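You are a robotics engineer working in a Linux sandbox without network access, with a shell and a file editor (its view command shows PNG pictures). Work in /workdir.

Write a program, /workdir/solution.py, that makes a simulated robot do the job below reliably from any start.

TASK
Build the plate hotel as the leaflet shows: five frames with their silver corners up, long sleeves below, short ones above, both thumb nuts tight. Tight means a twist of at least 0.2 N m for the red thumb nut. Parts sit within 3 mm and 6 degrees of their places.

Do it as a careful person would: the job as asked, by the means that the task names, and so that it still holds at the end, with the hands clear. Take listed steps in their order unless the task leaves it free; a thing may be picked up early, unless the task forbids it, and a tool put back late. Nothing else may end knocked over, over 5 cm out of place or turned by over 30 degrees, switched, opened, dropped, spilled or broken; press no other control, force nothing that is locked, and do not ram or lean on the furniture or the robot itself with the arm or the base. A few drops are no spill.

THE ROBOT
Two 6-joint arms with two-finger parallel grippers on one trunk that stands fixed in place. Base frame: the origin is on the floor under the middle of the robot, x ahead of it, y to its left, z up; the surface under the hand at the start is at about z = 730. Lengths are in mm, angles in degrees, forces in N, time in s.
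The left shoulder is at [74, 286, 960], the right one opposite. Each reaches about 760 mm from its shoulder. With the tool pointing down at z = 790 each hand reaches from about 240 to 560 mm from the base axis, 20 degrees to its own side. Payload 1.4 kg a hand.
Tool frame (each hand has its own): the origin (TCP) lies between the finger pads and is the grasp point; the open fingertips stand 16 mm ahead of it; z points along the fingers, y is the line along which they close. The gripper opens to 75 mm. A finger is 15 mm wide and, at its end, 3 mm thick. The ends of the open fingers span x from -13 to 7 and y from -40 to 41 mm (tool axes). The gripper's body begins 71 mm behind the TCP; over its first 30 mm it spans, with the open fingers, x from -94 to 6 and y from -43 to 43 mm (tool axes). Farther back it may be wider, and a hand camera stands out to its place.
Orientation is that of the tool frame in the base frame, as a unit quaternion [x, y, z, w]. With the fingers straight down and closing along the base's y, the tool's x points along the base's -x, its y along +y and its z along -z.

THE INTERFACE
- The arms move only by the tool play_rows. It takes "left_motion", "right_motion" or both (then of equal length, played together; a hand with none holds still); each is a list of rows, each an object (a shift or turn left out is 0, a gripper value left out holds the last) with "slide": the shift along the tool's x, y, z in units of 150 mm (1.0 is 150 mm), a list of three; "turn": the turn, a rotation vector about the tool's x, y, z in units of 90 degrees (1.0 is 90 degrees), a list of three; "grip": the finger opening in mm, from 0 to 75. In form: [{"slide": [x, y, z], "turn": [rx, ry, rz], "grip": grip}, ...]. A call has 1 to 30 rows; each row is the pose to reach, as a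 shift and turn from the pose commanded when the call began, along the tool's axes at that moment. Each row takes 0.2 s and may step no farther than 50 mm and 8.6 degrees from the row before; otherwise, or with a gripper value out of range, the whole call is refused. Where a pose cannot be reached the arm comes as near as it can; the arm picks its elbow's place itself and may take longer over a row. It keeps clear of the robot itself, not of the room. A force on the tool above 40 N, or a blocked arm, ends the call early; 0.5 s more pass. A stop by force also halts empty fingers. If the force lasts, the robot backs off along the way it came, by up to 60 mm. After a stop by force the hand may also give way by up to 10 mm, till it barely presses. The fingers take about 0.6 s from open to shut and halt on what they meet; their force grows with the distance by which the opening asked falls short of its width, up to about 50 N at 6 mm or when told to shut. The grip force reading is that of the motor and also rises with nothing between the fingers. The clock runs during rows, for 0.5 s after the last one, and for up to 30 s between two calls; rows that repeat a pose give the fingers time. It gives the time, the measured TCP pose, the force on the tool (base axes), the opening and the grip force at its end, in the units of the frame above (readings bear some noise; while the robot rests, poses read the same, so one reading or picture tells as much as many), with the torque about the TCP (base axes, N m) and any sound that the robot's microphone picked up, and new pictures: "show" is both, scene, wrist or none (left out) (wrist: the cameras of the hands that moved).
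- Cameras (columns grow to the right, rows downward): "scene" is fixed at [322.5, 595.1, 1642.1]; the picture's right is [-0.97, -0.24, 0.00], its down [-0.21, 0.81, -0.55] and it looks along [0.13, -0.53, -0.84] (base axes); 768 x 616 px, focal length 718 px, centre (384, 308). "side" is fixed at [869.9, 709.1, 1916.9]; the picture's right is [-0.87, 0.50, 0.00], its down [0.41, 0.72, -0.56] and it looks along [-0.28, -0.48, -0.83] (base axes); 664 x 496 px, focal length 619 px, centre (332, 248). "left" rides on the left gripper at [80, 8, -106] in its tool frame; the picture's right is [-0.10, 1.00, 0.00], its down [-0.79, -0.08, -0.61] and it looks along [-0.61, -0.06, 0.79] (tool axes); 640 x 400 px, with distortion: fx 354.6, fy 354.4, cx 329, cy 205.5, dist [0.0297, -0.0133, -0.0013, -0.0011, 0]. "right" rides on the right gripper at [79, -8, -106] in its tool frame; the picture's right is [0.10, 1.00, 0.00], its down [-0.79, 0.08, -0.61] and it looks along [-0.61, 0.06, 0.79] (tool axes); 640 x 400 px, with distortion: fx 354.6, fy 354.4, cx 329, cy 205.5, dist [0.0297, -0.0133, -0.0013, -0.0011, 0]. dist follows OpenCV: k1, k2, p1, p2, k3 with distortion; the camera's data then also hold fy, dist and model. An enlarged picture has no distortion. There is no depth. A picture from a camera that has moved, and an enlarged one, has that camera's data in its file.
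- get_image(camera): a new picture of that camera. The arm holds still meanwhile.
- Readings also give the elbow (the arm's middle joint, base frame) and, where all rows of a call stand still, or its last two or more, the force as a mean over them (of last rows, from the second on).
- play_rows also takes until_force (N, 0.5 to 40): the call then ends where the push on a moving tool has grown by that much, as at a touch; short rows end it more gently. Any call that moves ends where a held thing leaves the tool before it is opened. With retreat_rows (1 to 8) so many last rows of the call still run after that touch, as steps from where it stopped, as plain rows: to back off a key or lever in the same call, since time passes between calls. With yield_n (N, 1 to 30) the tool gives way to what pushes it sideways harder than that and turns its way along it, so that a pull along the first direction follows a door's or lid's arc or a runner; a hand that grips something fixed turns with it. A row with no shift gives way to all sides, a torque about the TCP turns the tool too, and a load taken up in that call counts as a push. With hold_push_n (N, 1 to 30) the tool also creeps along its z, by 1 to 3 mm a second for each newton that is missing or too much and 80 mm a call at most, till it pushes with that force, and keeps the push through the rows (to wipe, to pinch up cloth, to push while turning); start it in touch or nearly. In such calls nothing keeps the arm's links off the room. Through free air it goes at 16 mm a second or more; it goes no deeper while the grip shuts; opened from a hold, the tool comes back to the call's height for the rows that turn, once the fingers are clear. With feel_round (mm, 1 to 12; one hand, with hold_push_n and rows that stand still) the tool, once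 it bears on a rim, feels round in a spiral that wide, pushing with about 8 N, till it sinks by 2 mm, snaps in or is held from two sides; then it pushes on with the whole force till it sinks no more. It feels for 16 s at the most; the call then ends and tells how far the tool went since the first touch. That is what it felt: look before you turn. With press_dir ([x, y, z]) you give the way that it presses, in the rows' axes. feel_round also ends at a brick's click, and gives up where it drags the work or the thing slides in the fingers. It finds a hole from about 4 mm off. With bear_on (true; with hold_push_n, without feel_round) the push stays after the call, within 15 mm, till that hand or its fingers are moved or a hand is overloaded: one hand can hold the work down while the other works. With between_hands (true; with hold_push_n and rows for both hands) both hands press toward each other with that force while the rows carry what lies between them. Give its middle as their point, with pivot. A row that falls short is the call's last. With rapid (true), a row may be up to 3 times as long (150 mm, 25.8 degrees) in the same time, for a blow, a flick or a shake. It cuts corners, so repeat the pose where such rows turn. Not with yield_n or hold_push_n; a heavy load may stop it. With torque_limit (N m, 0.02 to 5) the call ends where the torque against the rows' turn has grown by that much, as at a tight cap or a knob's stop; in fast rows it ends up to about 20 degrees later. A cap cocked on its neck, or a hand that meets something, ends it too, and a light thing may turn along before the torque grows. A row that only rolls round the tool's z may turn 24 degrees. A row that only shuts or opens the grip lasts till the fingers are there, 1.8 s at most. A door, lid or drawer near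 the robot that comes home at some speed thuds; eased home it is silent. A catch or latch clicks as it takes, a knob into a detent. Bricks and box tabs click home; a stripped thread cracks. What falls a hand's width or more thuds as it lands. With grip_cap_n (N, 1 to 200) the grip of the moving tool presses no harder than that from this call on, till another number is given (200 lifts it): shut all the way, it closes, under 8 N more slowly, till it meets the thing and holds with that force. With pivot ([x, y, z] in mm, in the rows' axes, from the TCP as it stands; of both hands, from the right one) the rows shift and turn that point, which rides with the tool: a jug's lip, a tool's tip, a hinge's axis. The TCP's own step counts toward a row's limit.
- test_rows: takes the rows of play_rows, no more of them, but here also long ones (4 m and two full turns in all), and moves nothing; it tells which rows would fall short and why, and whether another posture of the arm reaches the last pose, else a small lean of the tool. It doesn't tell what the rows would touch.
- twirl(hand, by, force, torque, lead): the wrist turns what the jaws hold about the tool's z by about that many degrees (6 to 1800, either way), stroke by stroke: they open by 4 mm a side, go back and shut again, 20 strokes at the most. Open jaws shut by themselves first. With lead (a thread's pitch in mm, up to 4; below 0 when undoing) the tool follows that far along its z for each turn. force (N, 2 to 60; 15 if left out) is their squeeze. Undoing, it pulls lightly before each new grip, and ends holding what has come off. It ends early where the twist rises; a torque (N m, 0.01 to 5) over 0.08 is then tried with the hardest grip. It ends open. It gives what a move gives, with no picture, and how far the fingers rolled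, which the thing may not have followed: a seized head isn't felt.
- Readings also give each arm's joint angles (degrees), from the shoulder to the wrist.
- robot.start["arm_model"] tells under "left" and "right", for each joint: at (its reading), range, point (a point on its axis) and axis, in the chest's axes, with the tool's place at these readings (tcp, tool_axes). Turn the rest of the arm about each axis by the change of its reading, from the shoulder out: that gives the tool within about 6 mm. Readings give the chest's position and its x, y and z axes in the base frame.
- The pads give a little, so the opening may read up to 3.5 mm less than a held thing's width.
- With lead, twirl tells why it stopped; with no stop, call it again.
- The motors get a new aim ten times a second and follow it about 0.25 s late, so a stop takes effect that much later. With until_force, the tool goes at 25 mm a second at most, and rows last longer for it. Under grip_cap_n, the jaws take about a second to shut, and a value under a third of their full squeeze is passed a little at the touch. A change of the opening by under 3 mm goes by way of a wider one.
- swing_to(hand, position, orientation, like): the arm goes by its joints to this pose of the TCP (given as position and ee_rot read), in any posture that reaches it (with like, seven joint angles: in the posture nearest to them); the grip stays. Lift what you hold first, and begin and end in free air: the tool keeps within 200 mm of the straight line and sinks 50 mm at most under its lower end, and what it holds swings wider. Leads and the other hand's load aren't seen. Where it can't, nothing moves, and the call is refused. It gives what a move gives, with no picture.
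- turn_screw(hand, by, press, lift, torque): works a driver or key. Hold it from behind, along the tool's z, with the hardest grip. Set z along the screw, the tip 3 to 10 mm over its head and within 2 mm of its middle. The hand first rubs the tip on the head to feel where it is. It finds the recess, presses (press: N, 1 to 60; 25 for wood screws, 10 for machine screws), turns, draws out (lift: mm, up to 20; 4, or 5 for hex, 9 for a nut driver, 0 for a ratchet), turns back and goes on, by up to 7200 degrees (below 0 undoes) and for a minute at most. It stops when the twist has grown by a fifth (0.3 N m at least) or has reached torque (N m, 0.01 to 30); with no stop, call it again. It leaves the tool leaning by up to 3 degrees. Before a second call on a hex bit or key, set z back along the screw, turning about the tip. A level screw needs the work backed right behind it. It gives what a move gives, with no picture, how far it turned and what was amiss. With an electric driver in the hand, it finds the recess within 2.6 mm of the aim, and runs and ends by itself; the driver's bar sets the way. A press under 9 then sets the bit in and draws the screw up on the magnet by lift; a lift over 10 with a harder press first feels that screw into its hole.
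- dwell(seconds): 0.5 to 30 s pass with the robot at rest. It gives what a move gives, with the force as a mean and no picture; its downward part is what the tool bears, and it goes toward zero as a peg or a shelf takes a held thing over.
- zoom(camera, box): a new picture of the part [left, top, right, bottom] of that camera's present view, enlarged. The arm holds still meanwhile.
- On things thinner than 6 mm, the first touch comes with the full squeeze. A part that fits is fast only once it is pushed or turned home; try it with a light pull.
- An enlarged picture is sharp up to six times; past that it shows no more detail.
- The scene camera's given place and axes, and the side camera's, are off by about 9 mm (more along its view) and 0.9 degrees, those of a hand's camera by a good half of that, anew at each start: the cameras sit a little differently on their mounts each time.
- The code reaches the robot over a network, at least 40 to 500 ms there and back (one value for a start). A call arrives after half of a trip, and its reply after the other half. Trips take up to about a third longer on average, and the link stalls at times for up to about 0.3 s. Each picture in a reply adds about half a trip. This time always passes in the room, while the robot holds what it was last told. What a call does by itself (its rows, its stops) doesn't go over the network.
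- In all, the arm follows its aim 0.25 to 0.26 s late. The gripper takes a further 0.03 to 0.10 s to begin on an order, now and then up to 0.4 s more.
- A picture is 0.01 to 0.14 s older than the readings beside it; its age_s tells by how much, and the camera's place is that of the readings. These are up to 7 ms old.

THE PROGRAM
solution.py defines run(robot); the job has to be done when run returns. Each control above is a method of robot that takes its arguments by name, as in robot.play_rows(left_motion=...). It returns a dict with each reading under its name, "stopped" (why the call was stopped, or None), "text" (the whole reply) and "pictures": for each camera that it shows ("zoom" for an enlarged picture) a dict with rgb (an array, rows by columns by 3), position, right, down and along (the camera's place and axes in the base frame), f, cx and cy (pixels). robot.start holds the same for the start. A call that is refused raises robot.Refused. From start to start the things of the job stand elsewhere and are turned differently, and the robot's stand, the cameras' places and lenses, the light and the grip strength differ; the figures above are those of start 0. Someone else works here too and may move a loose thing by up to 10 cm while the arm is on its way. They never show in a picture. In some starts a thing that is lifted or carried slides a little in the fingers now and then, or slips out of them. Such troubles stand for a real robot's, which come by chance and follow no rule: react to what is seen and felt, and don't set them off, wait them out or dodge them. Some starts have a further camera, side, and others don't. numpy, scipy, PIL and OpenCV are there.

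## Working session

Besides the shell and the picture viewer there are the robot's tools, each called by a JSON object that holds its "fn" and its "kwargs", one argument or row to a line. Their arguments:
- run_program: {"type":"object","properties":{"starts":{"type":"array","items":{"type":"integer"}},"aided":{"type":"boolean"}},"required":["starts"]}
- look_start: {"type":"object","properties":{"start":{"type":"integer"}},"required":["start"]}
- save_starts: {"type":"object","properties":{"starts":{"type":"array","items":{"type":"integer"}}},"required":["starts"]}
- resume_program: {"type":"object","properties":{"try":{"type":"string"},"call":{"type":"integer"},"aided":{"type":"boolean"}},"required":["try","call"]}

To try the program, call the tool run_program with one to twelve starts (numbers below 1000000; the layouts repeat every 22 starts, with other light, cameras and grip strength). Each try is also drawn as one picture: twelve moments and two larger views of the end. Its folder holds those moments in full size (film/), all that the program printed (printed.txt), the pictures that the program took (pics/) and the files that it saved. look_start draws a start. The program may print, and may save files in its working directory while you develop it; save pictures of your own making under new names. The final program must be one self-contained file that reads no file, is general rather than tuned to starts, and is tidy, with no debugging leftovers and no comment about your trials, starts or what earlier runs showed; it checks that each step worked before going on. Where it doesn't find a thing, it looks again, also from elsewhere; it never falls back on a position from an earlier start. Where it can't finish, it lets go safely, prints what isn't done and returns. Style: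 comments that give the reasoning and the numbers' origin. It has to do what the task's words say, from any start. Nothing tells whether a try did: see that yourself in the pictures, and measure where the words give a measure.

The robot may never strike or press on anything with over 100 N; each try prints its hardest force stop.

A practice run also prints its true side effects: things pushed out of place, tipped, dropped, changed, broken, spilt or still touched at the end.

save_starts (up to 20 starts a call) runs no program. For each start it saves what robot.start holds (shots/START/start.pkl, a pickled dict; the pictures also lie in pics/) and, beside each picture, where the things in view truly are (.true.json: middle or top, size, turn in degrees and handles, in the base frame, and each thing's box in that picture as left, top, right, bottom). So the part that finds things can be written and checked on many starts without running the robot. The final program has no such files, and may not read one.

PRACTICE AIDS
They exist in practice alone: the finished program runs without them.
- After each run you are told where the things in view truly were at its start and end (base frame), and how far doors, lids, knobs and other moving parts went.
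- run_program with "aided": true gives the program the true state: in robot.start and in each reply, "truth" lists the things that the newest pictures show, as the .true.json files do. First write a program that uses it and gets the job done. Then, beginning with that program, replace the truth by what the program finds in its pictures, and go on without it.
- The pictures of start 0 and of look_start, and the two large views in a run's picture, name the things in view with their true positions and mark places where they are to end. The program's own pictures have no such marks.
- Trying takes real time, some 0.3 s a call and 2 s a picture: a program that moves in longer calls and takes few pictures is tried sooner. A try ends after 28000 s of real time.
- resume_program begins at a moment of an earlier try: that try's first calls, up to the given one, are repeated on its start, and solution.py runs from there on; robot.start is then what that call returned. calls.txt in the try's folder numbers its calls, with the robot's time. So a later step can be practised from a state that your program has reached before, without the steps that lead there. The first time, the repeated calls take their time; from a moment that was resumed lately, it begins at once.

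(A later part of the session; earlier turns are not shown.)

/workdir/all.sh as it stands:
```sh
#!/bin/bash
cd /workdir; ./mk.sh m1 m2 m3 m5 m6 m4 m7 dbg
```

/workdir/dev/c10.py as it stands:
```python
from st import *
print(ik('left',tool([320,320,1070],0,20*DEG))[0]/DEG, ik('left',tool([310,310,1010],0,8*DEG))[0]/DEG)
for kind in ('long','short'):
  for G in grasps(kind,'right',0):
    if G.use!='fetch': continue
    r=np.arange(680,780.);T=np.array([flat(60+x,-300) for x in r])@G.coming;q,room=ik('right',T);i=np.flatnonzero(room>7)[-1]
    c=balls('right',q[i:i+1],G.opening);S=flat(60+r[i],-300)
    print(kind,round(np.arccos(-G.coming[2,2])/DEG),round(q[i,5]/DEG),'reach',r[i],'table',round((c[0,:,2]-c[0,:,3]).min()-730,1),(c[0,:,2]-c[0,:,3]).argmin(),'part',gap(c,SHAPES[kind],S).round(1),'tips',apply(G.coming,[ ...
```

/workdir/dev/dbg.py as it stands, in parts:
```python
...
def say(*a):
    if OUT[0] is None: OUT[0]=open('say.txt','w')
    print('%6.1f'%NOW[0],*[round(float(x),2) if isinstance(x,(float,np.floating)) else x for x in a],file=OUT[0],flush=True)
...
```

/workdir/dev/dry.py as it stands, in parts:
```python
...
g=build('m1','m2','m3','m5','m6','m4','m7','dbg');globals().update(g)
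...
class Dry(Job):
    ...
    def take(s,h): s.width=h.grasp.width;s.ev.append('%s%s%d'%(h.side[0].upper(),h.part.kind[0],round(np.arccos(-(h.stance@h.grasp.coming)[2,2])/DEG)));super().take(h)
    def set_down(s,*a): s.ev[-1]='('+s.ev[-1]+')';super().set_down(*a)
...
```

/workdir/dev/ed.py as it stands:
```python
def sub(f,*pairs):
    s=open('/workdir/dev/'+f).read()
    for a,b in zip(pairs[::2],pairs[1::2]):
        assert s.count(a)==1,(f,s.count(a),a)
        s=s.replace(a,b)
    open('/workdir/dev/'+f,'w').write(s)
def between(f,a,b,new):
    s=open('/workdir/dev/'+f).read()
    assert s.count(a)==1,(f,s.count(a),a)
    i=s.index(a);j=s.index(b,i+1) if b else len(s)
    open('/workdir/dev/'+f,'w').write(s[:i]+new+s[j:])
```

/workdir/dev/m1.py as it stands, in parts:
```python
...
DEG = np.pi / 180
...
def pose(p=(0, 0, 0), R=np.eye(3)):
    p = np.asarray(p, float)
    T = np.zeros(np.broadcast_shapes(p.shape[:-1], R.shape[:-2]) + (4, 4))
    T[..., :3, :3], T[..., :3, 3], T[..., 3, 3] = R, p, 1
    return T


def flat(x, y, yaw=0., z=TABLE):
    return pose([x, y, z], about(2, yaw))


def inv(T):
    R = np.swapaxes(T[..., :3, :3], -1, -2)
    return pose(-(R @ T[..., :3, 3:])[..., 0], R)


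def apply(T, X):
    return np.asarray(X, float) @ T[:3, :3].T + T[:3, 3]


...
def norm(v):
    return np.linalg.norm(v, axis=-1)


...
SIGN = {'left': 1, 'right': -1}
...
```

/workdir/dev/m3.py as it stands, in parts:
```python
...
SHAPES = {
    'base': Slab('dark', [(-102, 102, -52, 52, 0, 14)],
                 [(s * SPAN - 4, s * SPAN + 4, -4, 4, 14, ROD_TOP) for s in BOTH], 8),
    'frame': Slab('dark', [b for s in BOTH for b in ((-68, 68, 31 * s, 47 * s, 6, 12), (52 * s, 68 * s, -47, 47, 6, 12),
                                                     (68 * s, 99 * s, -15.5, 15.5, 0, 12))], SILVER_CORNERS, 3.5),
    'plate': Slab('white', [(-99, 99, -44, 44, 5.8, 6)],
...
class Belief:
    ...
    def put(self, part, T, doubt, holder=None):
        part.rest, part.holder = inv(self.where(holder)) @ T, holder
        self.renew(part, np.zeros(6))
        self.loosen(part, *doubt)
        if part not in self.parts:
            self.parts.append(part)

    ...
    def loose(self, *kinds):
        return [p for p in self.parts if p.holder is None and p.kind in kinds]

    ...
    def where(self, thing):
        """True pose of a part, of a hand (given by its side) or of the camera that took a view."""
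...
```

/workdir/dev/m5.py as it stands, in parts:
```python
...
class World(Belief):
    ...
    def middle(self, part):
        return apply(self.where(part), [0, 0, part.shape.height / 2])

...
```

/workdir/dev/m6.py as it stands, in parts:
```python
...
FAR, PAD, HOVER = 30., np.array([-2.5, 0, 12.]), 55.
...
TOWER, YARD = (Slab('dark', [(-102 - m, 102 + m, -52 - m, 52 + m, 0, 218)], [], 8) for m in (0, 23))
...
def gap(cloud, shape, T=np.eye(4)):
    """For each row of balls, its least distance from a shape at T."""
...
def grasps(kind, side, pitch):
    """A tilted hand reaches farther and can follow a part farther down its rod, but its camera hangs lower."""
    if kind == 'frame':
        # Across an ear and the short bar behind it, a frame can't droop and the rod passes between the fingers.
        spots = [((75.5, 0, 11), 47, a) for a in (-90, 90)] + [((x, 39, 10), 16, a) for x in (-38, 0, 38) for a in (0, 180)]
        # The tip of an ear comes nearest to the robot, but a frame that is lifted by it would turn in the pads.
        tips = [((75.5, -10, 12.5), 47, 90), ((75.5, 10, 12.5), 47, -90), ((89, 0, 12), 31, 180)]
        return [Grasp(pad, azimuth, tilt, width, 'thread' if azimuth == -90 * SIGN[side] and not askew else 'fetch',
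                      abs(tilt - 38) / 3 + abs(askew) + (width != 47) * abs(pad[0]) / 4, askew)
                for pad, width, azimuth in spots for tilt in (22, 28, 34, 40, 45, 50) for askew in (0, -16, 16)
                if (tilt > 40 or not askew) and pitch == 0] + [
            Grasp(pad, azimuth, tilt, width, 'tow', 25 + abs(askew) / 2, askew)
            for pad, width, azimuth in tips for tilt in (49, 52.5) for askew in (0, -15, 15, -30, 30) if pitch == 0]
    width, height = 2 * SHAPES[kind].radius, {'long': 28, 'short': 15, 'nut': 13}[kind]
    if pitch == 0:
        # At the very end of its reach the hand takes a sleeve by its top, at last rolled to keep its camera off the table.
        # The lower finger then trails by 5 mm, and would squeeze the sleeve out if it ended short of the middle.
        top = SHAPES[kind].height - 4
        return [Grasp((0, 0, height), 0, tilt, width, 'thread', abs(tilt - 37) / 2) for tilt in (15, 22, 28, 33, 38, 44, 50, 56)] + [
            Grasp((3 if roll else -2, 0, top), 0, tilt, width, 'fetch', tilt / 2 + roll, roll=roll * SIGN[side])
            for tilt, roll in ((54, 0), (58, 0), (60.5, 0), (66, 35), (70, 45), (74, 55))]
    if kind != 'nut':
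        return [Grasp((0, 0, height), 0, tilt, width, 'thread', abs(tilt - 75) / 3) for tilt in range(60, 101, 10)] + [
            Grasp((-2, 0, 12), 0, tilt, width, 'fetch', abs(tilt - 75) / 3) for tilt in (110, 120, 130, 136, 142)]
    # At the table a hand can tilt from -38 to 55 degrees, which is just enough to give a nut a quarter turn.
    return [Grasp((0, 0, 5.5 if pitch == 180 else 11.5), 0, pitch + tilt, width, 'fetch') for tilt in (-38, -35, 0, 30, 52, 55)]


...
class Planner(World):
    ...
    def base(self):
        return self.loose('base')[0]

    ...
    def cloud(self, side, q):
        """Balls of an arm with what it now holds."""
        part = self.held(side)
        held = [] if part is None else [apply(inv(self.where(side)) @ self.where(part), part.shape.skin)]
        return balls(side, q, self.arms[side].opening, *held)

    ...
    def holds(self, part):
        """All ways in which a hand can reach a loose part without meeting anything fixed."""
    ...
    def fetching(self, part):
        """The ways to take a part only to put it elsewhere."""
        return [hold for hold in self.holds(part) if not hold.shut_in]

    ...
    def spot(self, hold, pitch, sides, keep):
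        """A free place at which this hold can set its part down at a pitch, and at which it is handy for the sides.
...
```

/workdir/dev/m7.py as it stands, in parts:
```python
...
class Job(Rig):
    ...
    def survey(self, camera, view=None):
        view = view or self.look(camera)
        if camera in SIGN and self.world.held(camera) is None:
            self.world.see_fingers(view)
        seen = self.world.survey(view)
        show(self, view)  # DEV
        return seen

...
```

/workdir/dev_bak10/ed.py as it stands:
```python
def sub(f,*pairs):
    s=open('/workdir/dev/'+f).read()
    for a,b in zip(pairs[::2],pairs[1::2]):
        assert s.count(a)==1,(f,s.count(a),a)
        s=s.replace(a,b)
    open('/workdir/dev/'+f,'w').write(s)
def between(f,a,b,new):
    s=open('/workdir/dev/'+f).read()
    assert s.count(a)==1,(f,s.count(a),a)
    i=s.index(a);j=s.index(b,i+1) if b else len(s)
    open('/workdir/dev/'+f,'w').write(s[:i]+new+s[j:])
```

```bash
cd /workdir/dev; export OMP_NUM_THREADS=1; grep -v "trim\|pic" /tmp/dry_4.txt | cut -c1-200 | grep "station\|MISHAP\|fetch\|drag " | tail -22;  grep "station\|MISHAP\|fetch\|drag " /tmp/dry_20.txt | cut -c1-200 | head -12; cat > c11.py <<'EOF'
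from dry import *
g['OUT'][0]=open('/tmp/x.txt','w')
for n,B in ((4,flat(570,0,-np.pi/2)),(4,flat(570,120,-72*DEG)),(20,None)):
    j=Dry(n);w=j.world
    if B is not None: w.put(w.base(),B,(0,))
    p=max(w.loose('long'),key=lambda p:w.middle(p)[0]);print(n,w.middle(p))
    for h in w.holds(p)[:10]: print('  ',h.side,round(np.arccos(-h.pose[2,2])/DEG),round(np.arctan2(h.pose[1,2],h.pose[0,2])/DEG),h.grasp.opening,round(h.cost),h.shut_in,[b.kind for b in h.blockers],gap(h.cloud[None],SHAPES['base'],w.where(w.base())))
EOF
python3 c11.py
```

```text
  72.4 station 30 [570. 120.] -72.0 588.41 best 588.41 stay 1418.58 []
  72.4 drag [602.  -1. 730.] -86.0 [570. 120. 730.] -72.0 [(array([-84.,   0.,  90.,   1.]), 58, 0), (array([84.,  0., 90.,  1.]), 58, 0)]
 107.2 station 17 [570.   0.] -90.0 209.12 best 209.12 stay 470.76 [('short', array([692.,   3.]), 38.0)]
 107.2 fetch to [380.  20. 730.] 45.0 0
 107.2 take short right [692.   3. 730.] cost 38.5 tilt 54.0 width 18.0 pitch 0 fetch 36.0
 133.8 station 17 [570.   0.] -90.0 169.87 best 169.87 stay 470.76 []
 133.8 drag [570. 120. 730.] -72.0 [570.   0. 730.] -90.0 [(array([-84.,   0.,  90.,   1.]), 58, 0), (array([84.,  0., 90.,  1.]), 58, 20)]
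 168.2 station 0 [570.  -0.] -90.0 53.86 best 53.86 stay 53.86 []
 199.4 station 0 [570.  -0.] -90.0 53.86 best 53.86 stay 53.86 []
 231.2 station 0 [570.  -0.] -90.0 53.86 best 53.86 stay 53.86 []
 261.6 station 0 [570.  -0.] -90.0 53.86 best 53.86 stay 53.86 []
 292.4 station 0 [570.  -0.] -90.0 53.86 best 53.86 stay 53.86 []
 323.2 station 0 [570.  -0.] -90.0 53.86 best 53.86 stay 53.86 []
 323.2 MISHAP a long sleeve cannot be fetched
 330.0 station 0 [570.  -0.] -90.0 53.86 best 53.86 stay 53.86 []
 330.0 MISHAP a long sleeve cannot be fetched
 330.0 station 0 [570.  -0.] -90.0 53.86 best 53.86 stay 53.86 []
 330.0 MISHAP a long sleeve cannot be fetched
 330.0 station 0 [570.  -0.] -90.0 53.86 best 53.86 stay 53.86 []
 330.0 MISHAP a long sleeve cannot be fetched
 330.0 station 0 [570.  -0.] -90.0 53.86 best 53.86 stay 53.86 []
 330.0 MISHAP a long sleeve cannot be fetched
  53.8 station 0 [579. -10.] -91.0 136.2 best 136.2 stay 136.2 [('long', array([689., -20.]), 94.0)]
  53.8 MISHAP a long sleeve cannot be fetched
  53.8 station 17 [519.   0.] -90.0 208.56 best 208.56 stay 1136.2 [('long', array([689., -20.]), 94.0), ('long', array([484.,  79.]), 2.0)]
  53.8 fetch to [320. -20. 730.] -45.0 0
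  72.2 station 17 [519.   0.] -90.0 187.56 best 187.56 stay 1136.2 [('long', array([689., -20.]), 94.0)]
  72.2 MISHAP a long sleeve cannot be fetched
  76.0 station 23 [519.  60.] -90.0 225.44 best 225.44 stay 1136.2 [('frame', array([543., 225.]), 7.0)]
  76.0 fetch to [520. 320. 730.] 105.0 0
  93.6 station 20 [519.  30.] -90.0 135.77 best 135.77 stay 1136.2 []
  93.6 drag [579. -10. 730.] -91.0 [519.  30. 730.] -90.0 [(array([-84.,   0.,  90.,   1.]), 58, 0), (array([84.,  0., 90.,  1.]), 58, 0)]
 126.2 station 0 [519.  30.] -90.0 20.77 best 20.77 stay 20.77 []
 156.2 station 0 [519.  30.] -90.0 20.77 best 20.77 stay 20.77 []
4 [751. -75. 750.]
   right 60 18 36.0 58 True [] [7.14]
   right 66 33 47.666666666666664 80 False [] [14.78]
   right 70 33 51.0 93 False [] [10.51]
   right 66 18 47.666666666666664 96 True [] [-21.68]
   right 70 18 51.0 106 True [] [-28.59]
   right 74 33 54.33333333333333 109 False [] [9.46]
   right 74 18 54.33333333333333 119 True [] [-33.79]
   right 70 3 51.0 122 True [] [-18.98]
   right 74 3 54.33333333333333 142 True [] [-14.46]
   right 66 48 47.666666666666664 204 False ['frame'] [30.]
4 [751. -75. 750.]
   right 60 18 36.0 53 False [] [30.]
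   right 66 33 47.666666666666664 80 False [] [30.]
   right 66 18 47.666666666666664 84 False [] [30.]
   right 70 33 51.0 92 False [] [30.]
   right 70 18 51.0 94 False [] [30.]
   right 74 33 54.33333333333333 106 False [] [30.]
   right 74 18 54.33333333333333 107 False [] [30.]
   right 70 3 51.0 110 False [] [30.]
   right 74 3 54.33333333333333 130 False [] [30.]
   right 66 48 47.666666666666664 204 False ['frame'] [30.]
20 [689. -20. 750.]
   right 56 24 36.0 27 True [] [-22.94]
   right 56 9 36.0 29 True [] [-7.41]
   right 50 24 36.0 32 True [] [-14.47]
   left 56 -27 36.0 32 True [] [-10.3]
   left 56 -12 36.0 39 True [] [-7.41]
   left 56 -42 36.0 39 True [] [-36.21]
   right 54 9 36.0 41 True [] [6.31]
   right 56 -6 36.0 43 True [] [-7.24]
   right 56 54 36.0 43 True [] [-2.27]
   right 54 24 36.0 45 True [] [-19.9]
```

```bash
cd /workdir/dev; export OMP_NUM_THREADS=1; python3 - <<'EOF'
from ed import *
sub('m6.py','((54, 0), (58, 0), (60.5, 0), (66, 35), (70, 45), (74, 55))','((54, 0), (58, 0), (60.5, 0), (64.5, 35), (67.5, 45), (71.5, 55))')
EOF
python3 c10.py | grep long; (python3 dry.py 4 > /tmp/dryA.txt 2>&1; SHIFT=10,8 python3 dry.py 4 >> /tmp/dryA.txt 2>&1 ) & python3 dry.py 20 > /tmp/dryB.txt 2>&1; SHIFT=16,0 python3 dry.py 26 >> /tmp/dryB.txt 2>&1; wait; cat /tmp/dryA.txt /tmp/dryB.txt | cut -c1-250
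cat > hook_118.py <<'EOF'
def hook(job):
    n=[0];old=Job.step
    def step(self):
        w=self.world;self.hold=None;self.survey('scene');n[0]+=1
        for a in self.arms.values(): a.astray=True
        if n[0]>6: raise SystemExit
        roll=(35,45,55)[n[0]%3];w.site=w.where(w.base())
        H=[h for p in w.loose('long') for h in w.fetching(p) if abs(h.grasp.opening-36-roll/3)<.1 and not h.blockers and h.failures==0]
        H=sorted(H,key=lambda h:h.cost)
        for h in H[:6]:
            T=w.spot(h,0,SIGN,[(YARD,w.site)])
            if T is not None:
                say('ROLL',roll);self.take(h);say('HELD',apply(inv(w.where(h.part))@w.where(h.side),PAD),np.arccos(-(inv(w.where(h.part))@w.where(h.side))[2,2])/DEG);h.stance=T
                self.set_down(h.side,T,h.grasp.opening);say('DOWN',[(w.middle(p),w.where(p)[2,2]) for p in w.loose('long') if norm(w.middle(p)-T[:3,3])<70],T[:3,3]);return
        say('NO HOLD',roll,len(H))
    Job.step=step
EOF
cp hook_118.py hook_108.py; for n in 92 114 136 158; do echo 'def hook(job): STOP[0]=6' > hook_$n.py; done;  for n in 107 100 103 104; do echo 'def hook(job): STOP[0]=1' > hook_$n.py; done; cd ..; ./all.sh
```

```text
long 54 0 reach 711.0 table 20.3 109 part [8.] tips [ -3.   13.   26.2  -3.  -13.   26.2]
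long 58 0 reach 722.0 table 8.9 109 part [8.] tips [ -2.3  13.   26.1  -2.3 -13.   26.1]
long 60 0 reach 729.0 table 1.7 109 part [8.] tips [ -1.8  13.   26.1  -1.8 -13.   26.1]
long 64 -34 reach 735.0 table 7.3 109 part [8.5] tips [  1.3   8.2  17.7   7.7 -13.1  31.1]
long 68 -44 reach 741.0 table 6.9 0 part [7.7] tips [  1.8   7.2  16.    8.8 -11.2  32.9]
long 72 -54 reach 747.0 table 2.2 0 part [6.4] tips [ 2.8  6.5 14.7  9.6 -8.4 34.9]
4 OK  1433s cpu35 (Lf40) BASE570,120,-72@90,90 (Rs54) BASE570,30,-89@90,90 Lf40 Ll38 Rl44 Lf40 Ll38 (Rl60) Rl44 Lf40 Rs44 Ls38 Rf40 Rs44 Ls50 (Rf45) Rf45 Rn38 (Rn38) Ln38
4 OK  1524s cpu43 (Rs38) (Rf40) BASE580,-120,-89@90,90 (Ls54) (Rl68) BASE580,0,-90@90,90 Lf45 Ll44 Rl44 Lf45 Rl44 Ll44 Rf40 Rs38 Ls38 Lf45 Rs38 Ls38 (Rf50) Rf45 Rn38 (Rn38) Ln38
20 OK  1287s cpu30 (Rl64) Lf45 Rl38 Ll44 Rf40 Rl38 Ll44 Lf45 Rs38 Ls44 Lf45 Rs44 Ls44 Rf50 Rn38 Ln50
26 FAIL  a short sleeve cannot be fetched. 498s cpu29 (Lf40) BASE586,60,-89@90,90 (Rl68) BASE586,0,-89@90,90 Lf45 Ll44 Rl44 Lf45 Ll44 Rl44 Rf40 Rs44 Ls50 Lf45 Rs44 ! ! ! ! !
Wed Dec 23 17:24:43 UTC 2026
```

```bash
cd /workdir/dev; python3 - <<'EOF'
from ed import *
sub('m6.py','((54, 0), (58, 0), (60.5, 0),','((52, 0), (55, 0), (58, 0), (60.5, 0),')
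EOF
cd ..; ./all.sh
```

```text
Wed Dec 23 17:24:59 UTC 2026
```

{"fn": "run_program", "kwargs": {
  "starts": [118,108,92,114,136,158,107,100],
  "aided": true
}}

```text
start 118: the program ran to its end; ended at 210 s after 112 calls; force stops 0; side effects: none; picture: runs/031_start118/film.png
truly, at the start (base frame, mm): hotel base middle [590.0, 7.0, 837.0], turned 94.0 degrees; plate frame middle [651.0, 323.0, 739.0], turned -95.0 degrees; long sleeve middle [668.0, 141.0, 750.0], turned 139.0 degrees; long sleeve middle [454.0, -171.0, 750.0], turned -14.0 degrees; plate frame middle [768.0, -211.0, 739.0], turned 69.0 degrees; long sleeve middle [491.0, 25.0, 750.0], turned -36.0 degrees; long sleeve middle [386.0, 160.0, 750.0], turned -164.0 degrees; plate frame middle [511.0, 299.0, 739.0], turned -94.0 degrees; short sleeve middle [325.0, 162.0, 742.0], turned -60.0 degrees; short sleeve middle [354.0, -249.0, 742.0], turned 14.0 degrees; plate frame middle [553.0, -316.0, 739.0], turned 105.0 degrees; short sleeve middle [398.0, -101.0, 742.0], turned 106.0 degrees; short sleeve middle [450.0, -123.0, 742.0], turned -36.0 degrees; plate frame middle [381.0, 300.0, 739.0], turned -85.0 degrees; red thumb nut middle [523.0, 147.0, 738.0], turned -63.0 degrees; red thumb nut middle [405.0, -161.0, 738.0], turned -110.0 degrees
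truly, at the end (base frame, mm): hotel base middle [590.0, 7.0, 837.0], turned 94.0 degrees; plate frame middle [651.0, 323.0, 739.0], turned -95.0 degrees; long sleeve middle [334.0, -32.0, 750.0], turned 141.0 degrees; long sleeve middle [450.0, -135.0, 739.0], turned 18.0 degrees; plate frame middle [768.0, -211.0, 739.0], turned 69.0 degrees; long sleeve middle [328.0, 14.0, 750.0], turned 11.0 degrees; long sleeve middle [327.0, 67.0, 750.0], turned 157.0 degrees; plate frame middle [511.0, 299.0, 739.0], turned -94.0 degrees; short sleeve middle [325.0, 162.0, 742.0], turned -60.0 degrees; short sleeve middle [354.0, -249.0, 742.0], turned 14.0 degrees; plate frame middle [553.0, -316.0, 739.0], turned 105.0 degrees; short sleeve middle [398.0, -101.0, 742.0], turned 106.0 degrees; short sleeve middle [449.0, -99.0, 742.0], turned -44.0 degrees; plate frame middle [381.0, 300.0, 739.0], turned -85.0 degrees; red thumb nut middle [523.0, 147.0, 738.0], turned -63.0 degrees; red thumb nut middle [405.0, -161.0, 738.0], turned -110.0 degrees
At 96 s: the fingers missed the long sleeve.
stack 0 tight set() t 208.4

start 108: the program ran to its end; ended at 209 s after 122 calls; force stops 0; side effects: hotel sleeve3 on the floor; picture: runs/031_start108/film.png
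truly, at the start (base frame, mm): hotel base middle [579.0, -10.0, 837.0], turned -91.0 degrees; plate frame middle [667.0, 232.0, 739.0], turned -90.0 degrees; long sleeve middle [689.0, -20.0, 750.0], turned -44.0 degrees; long sleeve middle [484.0, 79.0, 750.0], turned -178.0 degrees; plate frame middle [720.0, -284.0, 739.0], turned 86.0 degrees; long sleeve middle [378.0, -208.0, 750.0], turned -153.0 degrees; long sleeve middle [360.0, -167.0, 750.0], turned -156.0 degrees; plate frame middle [543.0, 225.0, 739.0], turned -92.0 degrees; short sleeve middle [337.0, 28.0, 742.0], turned -23.0 degrees; short sleeve middle [561.0, -153.0, 742.0], turned 174.0 degrees; plate frame middle [522.0, -290.0, 739.0], turned -82.0 degrees; short sleeve middle [435.0, -405.0, 742.0], turned 1.0 degrees; short sleeve middle [452.0, -145.0, 742.0], turned 11.0 degrees; plate frame middle [393.0, 245.0, 739.0], turned 97.0 degrees; red thumb nut middle [406.0, -286.0, 738.0], turned -170.0 degrees; red thumb nut middle [334.0, -404.0, 738.0], turned 5.0 degrees
truly, at the end (base frame, mm): hotel base middle [579.0, -10.0, 837.0], turned -91.0 degrees; plate frame middle [667.0, 232.0, 739.0], turned -90.0 degrees; long sleeve middle [689.0, -20.0, 750.0], turned -44.0 degrees; long sleeve middle [342.0, -53.0, 739.0], turned 113.0 degrees; plate frame middle [720.0, -284.0, 739.0], turned 86.0 degrees; long sleeve middle [323.0, 75.0, 750.0], turned 174.0 degrees; long sleeve middle [224.0, -175.0, 9.0], turned -132.0 degrees; plate frame middle [543.0, 225.0, 739.0], turned -92.0 degrees; short sleeve middle [337.0, 28.0, 742.0], turned -23.0 degrees; short sleeve middle [561.0, -153.0, 742.0], turned 174.0 degrees; plate frame middle [522.0, -290.0, 739.0], turned -82.0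 degrees; short sleeve middle [435.0, -405.0, 742.0], turned 1.0 degrees; short sleeve middle [452.0, -145.0, 742.0], turned 11.0 degrees; plate frame middle [393.0, 245.0, 739.0], turned 97.0 degrees; red thumb nut middle [406.0, -286.0, 738.0], turned -170.0 degrees; red thumb nut middle [334.0, -404.0, 738.0], turned 5.0 degrees
At 87 s: the fingers missed the long sleeve.
At 172 s: the fingers missed the long sleeve.
stack 0 tight set() t 208.5

start 92: the program ran to its end; ended at 532 s after 313 calls; force stops 0; side effects: none; picture: runs/031_start92/film.png
truly, at the start (base frame, mm): hotel base middle [602.0, -1.0, 837.0], turned -86.0 degrees; plate frame middle [676.0, 243.0, 739.0], turned -90.0 degrees; long sleeve middle [751.0, -75.0, 750.0], turned -103.0 degrees; long sleeve middle [430.0, -89.0, 756.0], turned 31.0 degrees; plate frame middle [757.0, -284.0, 739.0], turned -18.0 degrees; long sleeve middle [380.0, 93.0, 750.0], turned -137.0 degrees; long sleeve middle [449.0, -155.0, 750.0], turned 46.0 degrees; plate frame middle [561.0, 256.0, 739.0], turned -92.0 degrees; short sleeve middle [457.0, -275.0, 742.0], turned -122.0 degrees; short sleeve middle [385.0, -281.0, 742.0], turned -75.0 degrees; plate frame middle [565.0, -283.0, 739.0], turned -94.0 degrees; short sleeve middle [692.0, 3.0, 742.0], turned 121.0 degrees; short sleeve middle [645.0, -146.0, 742.0], turned -125.0 degrees; plate frame middle [427.0, 279.0, 739.0], turned -83.0 degrees; red thumb nut middle [509.0, -457.0, 738.0], turned -170.0 degrees; red thumb nut middle [406.0, -329.0, 738.0], turned -130.0 degrees
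truly, at the end (base frame, mm): hotel base middle [571.0, 3.0, 837.0], turned -91.0 degrees; plate frame middle [676.0, 243.0, 739.0], turned -90.0 degrees; long sleeve middle [569.0, -80.0, 828.0], turned -129.0 degrees; long sleeve middle [573.0, 87.0, 828.0], turned 57.0 degrees; plate frame middle [757.0, -284.0, 739.0], turned -18.0 degrees; long sleeve middle [573.0, 87.0, 776.0], turned -125.0 degrees; long sleeve middle [569.0, -81.0, 776.0], turned 50.0 degrees; plate frame middle [559.0, 396.0, 739.0], turned -1.0 degrees; short sleeve middle [457.0, -275.0, 742.0], turned -122.0 degrees; short sleeve middle [385.0, -281.0, 742.0], turned -75.0 degrees; plate frame middle [571.0, 3.0, 805.0], turned -91.0 degrees; short sleeve middle [372.0, 18.0, 742.0], turned 141.0 degrees; short sleeve middle [645.0, -146.0, 742.0], turned -125.0 degrees; plate frame middle [571.0, 3.0, 753.0], turned -91.0 degrees; red thumb nut middle [509.0, -457.0, 738.0], turned -170.0 degrees; red thumb nut middle [406.0, -329.0, 738.0], turned -130.0 degrees
At 74 s: a frame cannot be fetched.
stack 6 tight set() t 531.5

start 114: the program ran to its end; ended at 650 s after 377 calls; force stops 0; side effects: none; picture: runs/031_start114/film.png
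truly, at the start (base frame, mm): hotel base middle [602.0, -1.0, 837.0], turned -86.0 degrees; plate frame middle [676.0, 243.0, 739.0], turned -90.0 degrees; long sleeve middle [751.0, -75.0, 750.0], turned -103.0 degrees; long sleeve middle [430.0, -89.0, 756.0], turned 31.0 degrees; plate frame middle [757.0, -284.0, 739.0], turned -18.0 degrees; long sleeve middle [380.0, 93.0, 750.0], turned -137.0 degrees; long sleeve middle [449.0, -155.0, 750.0], turned 46.0 degrees; plate frame middle [561.0, 256.0, 739.0], turned -92.0 degrees; short sleeve middle [457.0, -275.0, 742.0], turned -122.0 degrees; short sleeve middle [385.0, -281.0, 742.0], turned -75.0 degrees; plate frame middle [565.0, -283.0, 739.0], turned -94.0 degrees; short sleeve middle [692.0, 3.0, 742.0], turned 121.0 degrees; short sleeve middle [645.0, -146.0, 742.0], turned -125.0 degrees; plate frame middle [427.0, 279.0, 739.0], turned -83.0 degrees; red thumb nut middle [509.0, -457.0, 738.0], turned -170.0 degrees; red thumb nut middle [406.0, -329.0, 738.0], turned -130.0 degrees
truly, at the end (base frame, mm): hotel base middle [571.0, -1.0, 837.0], turned -91.0 degrees; plate frame middle [676.0, 243.0, 739.0], turned -90.0 degrees; long sleeve middle [569.0, -85.0, 828.0], turned -125.0 degrees; long sleeve middle [572.0, 83.0, 828.0], turned 57.0 degrees; plate frame middle [757.0, -284.0, 739.0], turned -18.0 degrees; long sleeve middle [572.0, 84.0, 776.0], turned -124.0 degrees; long sleeve middle [569.0, -86.0, 776.0], turned 55.0 degrees; plate frame middle [559.0, 394.0, 739.0], turned -1.0 degrees; short sleeve middle [457.0, -275.0, 742.0], turned -122.0 degrees; short sleeve middle [385.0, -281.0, 742.0], turned -75.0 degrees; plate frame middle [571.0, -1.0, 805.0], turned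 -91.0 degrees; short sleeve middle [372.0, 16.0, 742.0], turned 140.0 degrees; short sleeve middle [645.0, -146.0, 742.0], turned -125.0 degrees; plate frame middle [571.0, -1.0, 753.0], turned -91.0 degrees; red thumb nut middle [509.0, -457.0, 738.0], turned -170.0 degrees; red thumb nut middle [406.0, -329.0, 738.0], turned -130.0 degrees
At 78 s: a frame cannot be fetched.
At 538 s: the long sleeve does not go on its rod.
stack 6 tight set() t 650.0

start 136: the program ran to its end; ended at 600 s after 305 calls; force stops 0; side effects: none; picture: runs/031_start136/film.png
truly, at the start (base frame, mm): hotel base middle [602.0, -1.0, 837.0], turned -86.0 degrees; plate frame middle [676.0, 243.0, 739.0], turned -90.0 degrees; long sleeve middle [751.0, -75.0, 750.0], turned -103.0 degrees; long sleeve middle [430.0, -89.0, 756.0], turned 31.0 degrees; plate frame middle [757.0, -284.0, 739.0], turned -18.0 degrees; long sleeve middle [380.0, 93.0, 750.0], turned -137.0 degrees; long sleeve middle [449.0, -155.0, 750.0], turned 46.0 degrees; plate frame middle [561.0, 256.0, 739.0], turned -92.0 degrees; short sleeve middle [457.0, -275.0, 742.0], turned -122.0 degrees; short sleeve middle [385.0, -281.0, 742.0], turned -75.0 degrees; plate frame middle [565.0, -283.0, 739.0], turned -94.0 degrees; short sleeve middle [692.0, 3.0, 742.0], turned 121.0 degrees; short sleeve middle [645.0, -146.0, 742.0], turned -125.0 degrees; plate frame middle [427.0, 279.0, 739.0], turned -83.0 degrees; red thumb nut middle [509.0, -457.0, 738.0], turned -170.0 degrees; red thumb nut middle [406.0, -329.0, 738.0], turned -130.0 degrees
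truly, at the end (base frame, mm): hotel base middle [570.0, 1.0, 837.0], turned -91.0 degrees; plate frame middle [676.0, 243.0, 739.0], turned -90.0 degrees; long sleeve middle [568.0, -83.0, 828.0], turned -131.0 degrees; long sleeve middle [572.0, 85.0, 828.0], turned 52.0 degrees; plate frame middle [757.0, -284.0, 739.0], turned -18.0 degrees; long sleeve middle [571.0, 85.0, 776.0], turned -127.0 degrees; long sleeve middle [569.0, -83.0, 776.0], turned 52.0 degrees; plate frame middle [561.0, 394.0, 739.0], turned -1.0 degrees; short sleeve middle [457.0, -275.0, 742.0], turned -122.0 degrees; short sleeve middle [385.0, -281.0, 742.0], turned -75.0 degrees; plate frame middle [570.0, 2.0, 805.0], turned -91.0 degrees; short sleeve middle [372.0, 21.0, 742.0], turned 141.0 degrees; short sleeve middle [645.0, -146.0, 742.0], turned -125.0 degrees; plate frame middle [570.0, 1.0, 753.0], turned -91.0 degrees; red thumb nut middle [509.0, -457.0, 738.0], turned -170.0 degrees; red thumb nut middle [406.0, -329.0, 738.0], turned -130.0 degrees
truly, parts that move: spray bottle trigger turns from 0 (shut) to 20 (open) degrees: -0 at the start, -0 to -0 on the way, -0 at the end
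At 84 s: a frame cannot be fetched.
stack 6 tight set() t 599.9

start 158: the program ran to its end; ended at 538 s after 320 calls; force stops 0; side effects: none; picture: runs/031_start158/film.png
truly, at the start (base frame, mm): hotel base middle [602.0, -1.0, 837.0], turned -86.0 degrees; plate frame middle [676.0, 243.0, 739.0], turned -90.0 degrees; long sleeve middle [751.0, -75.0, 750.0], turned -103.0 degrees; long sleeve middle [430.0, -89.0, 756.0], turned 31.0 degrees; plate frame middle [757.0, -284.0, 739.0], turned -18.0 degrees; long sleeve middle [380.0, 93.0, 750.0], turned -137.0 degrees; long sleeve middle [449.0, -155.0, 750.0], turned 46.0 degrees; plate frame middle [561.0, 256.0, 739.0], turned -92.0 degrees; short sleeve middle [457.0, -275.0, 742.0], turned -122.0 degrees; short sleeve middle [385.0, -281.0, 742.0], turned -75.0 degrees; plate frame middle [565.0, -283.0, 739.0], turned -94.0 degrees; short sleeve middle [692.0, 3.0, 742.0], turned 121.0 degrees; short sleeve middle [645.0, -146.0, 742.0], turned -125.0 degrees; plate frame middle [427.0, 279.0, 739.0], turned -83.0 degrees; red thumb nut middle [509.0, -457.0, 738.0], turned -170.0 degrees; red thumb nut middle [406.0, -329.0, 738.0], turned -130.0 degrees
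truly, at the end (base frame, mm): hotel base middle [569.0, -1.0, 837.0], turned -91.0 degrees; plate frame middle [676.0, 243.0, 739.0], turned -90.0 degrees; long sleeve middle [567.0, -84.0, 828.0], turned -124.0 degrees; long sleeve middle [571.0, 84.0, 828.0], turned 57.0 degrees; plate frame middle [757.0, -284.0, 739.0], turned -18.0 degrees; long sleeve middle [570.0, 83.0, 776.0], turned -123.0 degrees; long sleeve middle [568.0, -85.0, 776.0], turned 57.0 degrees; plate frame middle [559.0, 394.0, 739.0], turned -1.0 degrees; short sleeve middle [457.0, -275.0, 742.0], turned -122.0 degrees; short sleeve middle [385.0, -281.0, 742.0], turned -75.0 degrees; plate frame middle [569.0, 0.0, 805.0], turned -91.0 degrees; short sleeve middle [375.0, 20.0, 742.0], turned 140.0 degrees; short sleeve middle [645.0, -146.0, 742.0], turned -125.0 degrees; plate frame middle [569.0, -1.0, 753.0], turned -91.0 degrees; red thumb nut middle [509.0, -457.0, 738.0], turned -170.0 degrees; red thumb nut middle [406.0, -329.0, 738.0], turned -130.0 degrees
At 74 s: a frame cannot be fetched.
stack 6 tight set() t 537.6

start 107: the program ran to its end; ended at 136 s after 78 calls; force stops 0; side effects: none; picture: runs/031_start107/film.png
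truly, at the start (base frame, mm): hotel base middle [590.0, -37.0, 837.0], turned 176.0 degrees; plate frame middle [631.0, 167.0, 739.0], turned -84.0 degrees; long sleeve middle [593.0, -174.0, 750.0], turned 124.0 degrees; long sleeve middle [333.0, -14.0, 750.0], turned 63.0 degrees; plate frame middle [745.0, -332.0, 739.0], turned 58.0 degrees; long sleeve middle [333.0, -223.0, 750.0], turned -126.0 degrees; long sleeve middle [323.0, -181.0, 750.0], turned -91.0 degrees; plate frame middle [508.0, 216.0, 739.0], turned -91.0 degrees; short sleeve middle [408.0, -96.0, 748.0], turned -65.0 degrees; short sleeve middle [688.0, -163.0, 742.0], turned 31.0 degrees; plate frame middle [566.0, -332.0, 739.0], turned -76.0 degrees; short sleeve middle [335.0, -103.0, 742.0], turned 152.0 degrees; short sleeve middle [399.0, -422.0, 742.0], turned 78.0 degrees; plate frame middle [377.0, 165.0, 739.0], turned -99.0 degrees; red thumb nut middle [425.0, -223.0, 738.0], turned -103.0 degrees; red thumb nut middle [380.0, -331.0, 738.0], turned -155.0 degrees
truly, at the end (base frame, mm): hotel base middle [553.0, -33.0, 837.0], turned 97.0 degrees; plate frame middle [631.0, 167.0, 739.0], turned -84.0 degrees; long sleeve middle [593.0, -174.0, 750.0], turned 124.0 degrees; long sleeve middle [333.0, -14.0, 750.0], turned 63.0 degrees; plate frame middle [745.0, -332.0, 739.0], turned 58.0 degrees; long sleeve middle [333.0, -223.0, 750.0], turned -126.0 degrees; long sleeve middle [323.0, -181.0, 750.0], turned -91.0 degrees; plate frame middle [508.0, 216.0, 739.0], turned -91.0 degrees; short sleeve middle [408.0, -96.0, 748.0], turned -65.0 degrees; short sleeve middle [688.0, -163.0, 742.0], turned 31.0 degrees; plate frame middle [552.0, -33.0, 753.0], turned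 -83.0 degrees; short sleeve middle [335.0, -103.0, 742.0], turned 152.0 degrees; short sleeve middle [399.0, -422.0, 742.0], turned 78.0 degrees; plate frame middle [377.0, 165.0, 739.0], turned -99.0 degrees; red thumb nut middle [425.0, -223.0, 738.0], turned -103.0 degrees; red thumb nut middle [380.0, -331.0, 738.0], turned -155.0 degrees
truly, parts that move: spray bottle trigger turns from 0 (shut) to 20 (open) degrees: -0 at the start, -0 to -0 on the way, -0 at the end
stack 1 tight set() t 135.4

start 100: the program ran to its end; ended at 199 s after 97 calls; force stops 0; side effects: none; picture: runs/031_start100/film.png
truly, at the start (base frame, mm): hotel base middle [583.0, 40.0, 837.0], turned -9.0 degrees; plate frame middle [627.0, 324.0, 739.0], turned -94.0 degrees; long sleeve middle [676.0, 136.0, 750.0], turned 30.0 degrees; long sleeve middle [509.0, -65.0, 750.0], turned -31.0 degrees; plate frame middle [701.0, -285.0, 739.0], turned 64.0 degrees; long sleeve middle [559.0, -127.0, 750.0], turned -130.0 degrees; long sleeve middle [422.0, -11.0, 756.0], turned -84.0 degrees; plate frame middle [507.0, 282.0, 739.0], turned -91.0 degrees; short sleeve middle [357.0, 169.0, 742.0], turned -96.0 degrees; short sleeve middle [348.0, -71.0, 739.0], turned 102.0 degrees; plate frame middle [428.0, -338.0, 739.0], turned -138.0 degrees; short sleeve middle [449.0, -122.0, 742.0], turned 6.0 degrees; short sleeve middle [512.0, -109.0, 742.0], turned -97.0 degrees; plate frame middle [379.0, 304.0, 739.0], turned 96.0 degrees; red thumb nut middle [378.0, -197.0, 738.0], turned 5.0 degrees; red thumb nut middle [358.0, -114.0, 738.0], turned -126.0 degrees
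truly, at the end (base frame, mm): hotel base middle [588.0, 24.0, 837.0], turned -79.0 degrees; plate frame middle [627.0, 324.0, 739.0], turned -94.0 degrees; long sleeve middle [322.0, 35.0, 750.0], turned 2.0 degrees; long sleeve middle [509.0, -65.0, 750.0], turned -31.0 degrees; plate frame middle [701.0, -285.0, 739.0], turned 64.0 degrees; long sleeve middle [559.0, -127.0, 750.0], turned -130.0 degrees; long sleeve middle [422.0, -11.0, 756.0], turned -84.0 degrees; plate frame middle [507.0, 282.0, 739.0], turned -91.0 degrees; short sleeve middle [357.0, 169.0, 742.0], turned -96.0 degrees; short sleeve middle [348.0, -71.0, 739.0], turned 102.0 degrees; plate frame middle [428.0, -338.0, 739.0], turned -138.0 degrees; short sleeve middle [449.0, -122.0, 742.0], turned 6.0 degrees; short sleeve middle [512.0, -109.0, 742.0], turned -97.0 degrees; plate frame middle [589.0, 24.0, 753.0], turned 102.0 degrees; red thumb nut middle [378.0, -197.0, 738.0], turned 5.0 degrees; red thumb nut middle [358.0, -114.0, 738.0], turned -126.0 degrees
stack 1 tight set() t 198.8
```

```bash
cd /workdir; for n in 118 108; do grep "ROLL\|HELD\|DOWN\|take\|shut\|MISHAP\|NO HOLD\|TEXT\|lo[01]" runs/031_start$n/say.txt | grep -v "scene" | cut -c1-190; echo; done; for n in 92 114 136 158; do grep -A8 "take long right \[7" runs/031_start$n/say.txt | grep "take\|shut"| cut -c1-150; done; grep -v trim runs/031_start114/say.txt | awk '$1>440 && $1<545' | cut -c1-170
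```

```text
  47.2 ROLL 45
  47.2 take long left [483.04  12.72 729.87] cost 87.27 tilt 67.5 width 18.0 pitch 0 fetch 51.0
  65.0   shut 16.6 57.1
  68.9     pic 19 left  lo0.98/0.72
  68.9 HELD [ 9.92 -0.14 39.14] 59.26
  79.8 DOWN [(array([316.82,   3.73, 749.89]), 0.9999999621699965)] [320.   0. 730.]
  79.8 ROLL 55
  79.8 take long left [ 440.57 -182.65  730.15] cost 108.57 tilt 71.5 width 18.0 pitch 0 fetch 54.33
  96.3   shut 0.0
  96.3 MISHAP the fingers missed the long sleeve
 105.1 ROLL 35
 105.1 take long left [663.48 123.15 729.35] cost 76.7 tilt 64.5 width 18.0 pitch 0 fetch 47.67
 119.9   shut 16.6 57.1
 123.9     pic 25 left  lo1.00/0.78
 123.9 HELD [ 5.64  0.1  42.86] 60.27
 135.6 DOWN [(array([316.25,   4.32, 750.18]), 0.9999998220692641), (array([324.36, -42.58, 750.02]), 0.9999999343238883)] [320. -40. 730.]
 135.6 ROLL 45
 135.6 take long right [382.04 149.9  730.38] cost 90.61 tilt 67.5 width 18.0 pitch 0 fetch 51.0
 156.3   shut 16.5 56.8
 160.3     pic 29 right  lo0.98/0.64 |long [-5.3  -9.41  1.58 -0.87]
 160.3 HELD [ 5.46  0.03 39.62] 59.65
 171.3 DOWN [(array([320.95,  60.46, 750.02]), 0.9999999461738919), (array([316.76,   3.61, 750.19]), 0.9999998579210254)] [320.  60. 730.]
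 171.3 NO HOLD 55 0
 171.3 ROLL 35
 171.3 take long left [316.8    3.64 730.18] cost 78.03 tilt 64.5 width 18.0 pitch 0 fetch 47.67
 193.6   shut 16.5 57.2
 197.5     pic 34 left  lo1.00/0.57
 197.5 HELD [ 4.44  0.01 38.43] 60.93
 208.4 DOWN [(array([320.62,  58.58, 750.24]), 0.9999999306178002), (array([318.31,   7.03, 750.06]), 0.9999999460800688), (array([324.48, -41.43, 750.37]), 0.9999989120396704)] [320.   0. 7

  44.9 ROLL 45
  44.9 take long left [483.39  84.95 729.91] cost 90.79 tilt 67.5 width 18.0 pitch 0 fetch 51.0
  61.8   shut 16.7 57.9
  65.4     pic 19 left  lo0.99/0.75 |base [0.63 7.82 0.07 0.78] |long [-2.17  3.91  0.53 -0.43]
  65.4 HELD [ 9.07 -0.06 42.97] 59.38
  75.0 DOWN [(array([324.42, -18.75, 749.97]), 0.999999976235926)] [320. -20. 730.]
  75.0 ROLL 55
  75.0 take long left [324.16 -17.3  730.17] cost 106.42 tilt 71.5 width 18.0 pitch 0 fetch 54.33
  87.2   shut 0.0
  87.2 MISHAP the fingers missed the long sleeve
  95.6 ROLL 35
  95.6 take long right [ 380.87 -203.34  730.1 ] cost 77.34 tilt 64.5 width 18.0 pitch 0 fetch 47.67
 109.4   shut 16.7 57.6
 113.4     pic 25 right  lo0.98/0.69 |base [0.61 9.28 0.09 0.93] |long [ 5.08  7.2   0.31 -0.68]
 113.4 HELD [ 4.24  0.01 33.16] 59.89
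 123.7 DOWN [(array([322.55,  79.5 , 749.98]), 0.9999999806572343)] [320.  80. 730.]
 123.7 ROLL 45
 123.7 take long left [ 363.   -163.35  730.34] cost 91.92 tilt 67.5 width 18.0 pitch 0 fetch 51.0
 143.7   shut 16.5 55.2
 147.3     pic 29 left  lo0.96/0.61 |base [0.44 8.4  0.08 0.9 ] |long [-1.85 -1.31  1.09 -0.94]
 147.3 HELD [ 6.88  0.27 42.95] 60.54
 158.5 DOWN [(array([ 320.59, -101.34,  750.09]), 0.9999999703132173), (array([343.07, -49.09, 739.14]), 0.0022652542211096943)] [ 320. -100.  730.]
 158.5 ROLL 55
 158.5 take long left [318.36 -96.63 730.76] cost 117.82 tilt 71.5 width 18.0 pitch 0 fetch 54.33
 172.0   shut 0.0
 172.0 MISHAP the fingers missed the long sleeve
 180.9 ROLL 35
 180.9 take long right [321.91  77.58 730.2 ] cost 89.86 tilt 64.5 width 18.0 pitch 0 fetch 47.67
 194.9   shut 16.7 57.8
 198.8     pic 35 right  lo1.00/0.75 |base [0.23 8.35 0.09 0.93] |long [-3.18  4.87  0.76 -2.05]
 198.8 HELD [ 6.23  0.04 39.1 ] 61.56
 208.5 DOWN [(array([321.3 ,  80.02, 749.98]), 0.9999999670956929)] [320.  80. 730.]

 191.3 take long right [762.33 -65.99 729.54] cost 92.41 tilt 67.5 width 18.0 pitch 0 fetch 51.0
 208.4   shut 17.1 51.8
 200.2 take long right [761.96 -65.16 729.77] cost 92.28 tilt 67.5 width 18.0 pitch 0 fetch 51.0
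 217.3   shut 16.8 52.4
 215.2 take long right [761.53 -65.27 729.62] cost 91.92 tilt 67.5 width 18.0 pitch 0 fetch 51.0
 237.0   shut 17.0 52.3
 187.6 take long right [761.59 -65.56 729.65] cost 91.89 tilt 67.5 width 18.0 pitch 0 fetch 51.0
 205.3   shut 16.8 48.2
 446.6   shut 46.1 51.9
 450.3     pic 79 right  fr0.81/0.68 |base [8.62 4.   0.16 0.67] |frame [12.52  3.97  0.71  0.99]
 460.4     pic 80 right  fr0.94/0.68 |base [8.62 4.   0.16 0.67] |frame [8.72 1.85 0.8  0.71]
 460.4     pic 81 right rod rod1.00/0.93 |base [8.76 2.59 0.16 0.73] |frame [8.49 2.37 0.82 0.77]
 460.4     pic 82 left obs lo0.97/0.64 fr1.00/0.89 |base [8.56 2.84 0.16 0.68] |frame [8.68 2.78 0.62 0.74]
 460.4     pic 83 left zoom fr1.00/0.90 rod1.00/0.68 rod1.00/0.67 |base [8.4  2.89 0.16 0.67] |frame [8.5  2.77 0.54 0.63]
 465.3   left 0.72 moved 5.29
 467.2    sank [  0.68   0.65  -6.79   1.1    0.6  -10.65] [0.02 1.98 0.2  0.05 0.07 0.05]
 467.2    sank [  0.68   0.65  -6.79   1.1    0.6  -10.65] [0.02 1.98 0.2  0.05 0.07 0.05]
 467.2    sank [  0.68   0.65  -6.79   1.1    0.6  -10.65] [0.02 1.98 0.2  0.05 0.07 0.05]
 467.2    sank [  0.68   0.65  -6.79   1.1    0.6  -10.65] [0.02 1.98 0.2  0.05 0.07 0.05]
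 467.2   sunk [  0.68   0.65  -6.79   1.1    0.6  -10.65] [0.02 1.98 0.2  0.05 0.07 0.05]
 470.2   down to 109.17 seat 66.0 111.65 [-0.04 -0.    0.27  0.25  0.06  0.  ]
 476.6     pic 84 left confirm ba1.00/0.42 fr0.89/0.86 |base [8.55 2.9  0.16 0.78]
 476.6   found at 66.75 66.0 True
 476.6 STATE 266 4 True
 476.6     pic 85 scene  ba!0.49/0.24
 476.6 station 0 [579.48   1.87] 89.78 63.47 best 63.47 stay 63.47 []
 476.6 take long right [374.98 -47.07 729.97] cost 5.11 tilt 44.0 width 18.0 pitch 0 thread 36.0
 488.3     pic 86 right  fi0.94/1.00 ba!0.51/0.61
 495.1   shut 16.8 52.0
 498.9     pic 87 right  lo0.99/0.64 |long [10.35  2.04  0.7   0.27]
 508.7     pic 88 right  lo1.00/0.61 |long [10.41  3.71  1.82 -0.45]
 508.7     pic 89 right rod rod1.00/0.72 |long [11.09  2.15  1.87 -0.51]
 508.7     pic 90 left obs lo1.00/0.50 |long [11.81  2.41  2.17 -0.62]
 508.7     pic 91 left zoom lo1.00/0.66 rod!0.00/0.64 |long [11.86  2.33  2.11 -0.7 ]
 517.2     pic 92 right  lo1.00/0.61 |long [11.02  2.33  1.77 -0.64]
 517.2     pic 93 right rod rod1.00/0.73 |long [10.93  2.47  1.75 -0.63]
 517.2     pic 94 left obs lo1.00/0.50 |long [11.24  2.71  1.94 -0.65]
 517.2     pic 95 left zoom lo1.00/0.54 rod!0.00/0.64 |long [11.27  2.71  1.89 -0.56]
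 526.4     pic 96 right  lo0.99/0.61 |long [11.32  2.35  1.32 -0.73]
 526.4     pic 97 right rod rod0.83/0.73 |long [11.3   2.39  1.31 -0.73]
 526.4     pic 98 left obs lo1.00/0.62 |long [11.45  2.42  1.16 -0.64]
 526.4     pic 99 left zoom lo1.00/0.64 rod!0.00/0.56 |long [11.46  2.38  1.12 -0.6 ]
 534.4     pic 100 right  lo1.00/0.61 |long [11.89  2.56  1.34 -0.91]
 534.4     pic 101 right rod rod1.00/0.66 |long [11.89  2.57  1.34 -0.91]
 534.4     pic 102 left obs lo1.00/0.61 |long [11.6   2.36  1.51 -0.91]
 534.4     pic 103 left zoom lo1.00/0.66 rod!0.00/0.64 |long [11.63  2.37  1.49 -0.64]
 537.0 MISHAP the long sleeve does not go on its rod
 537.0 STATE 308 4 False
```

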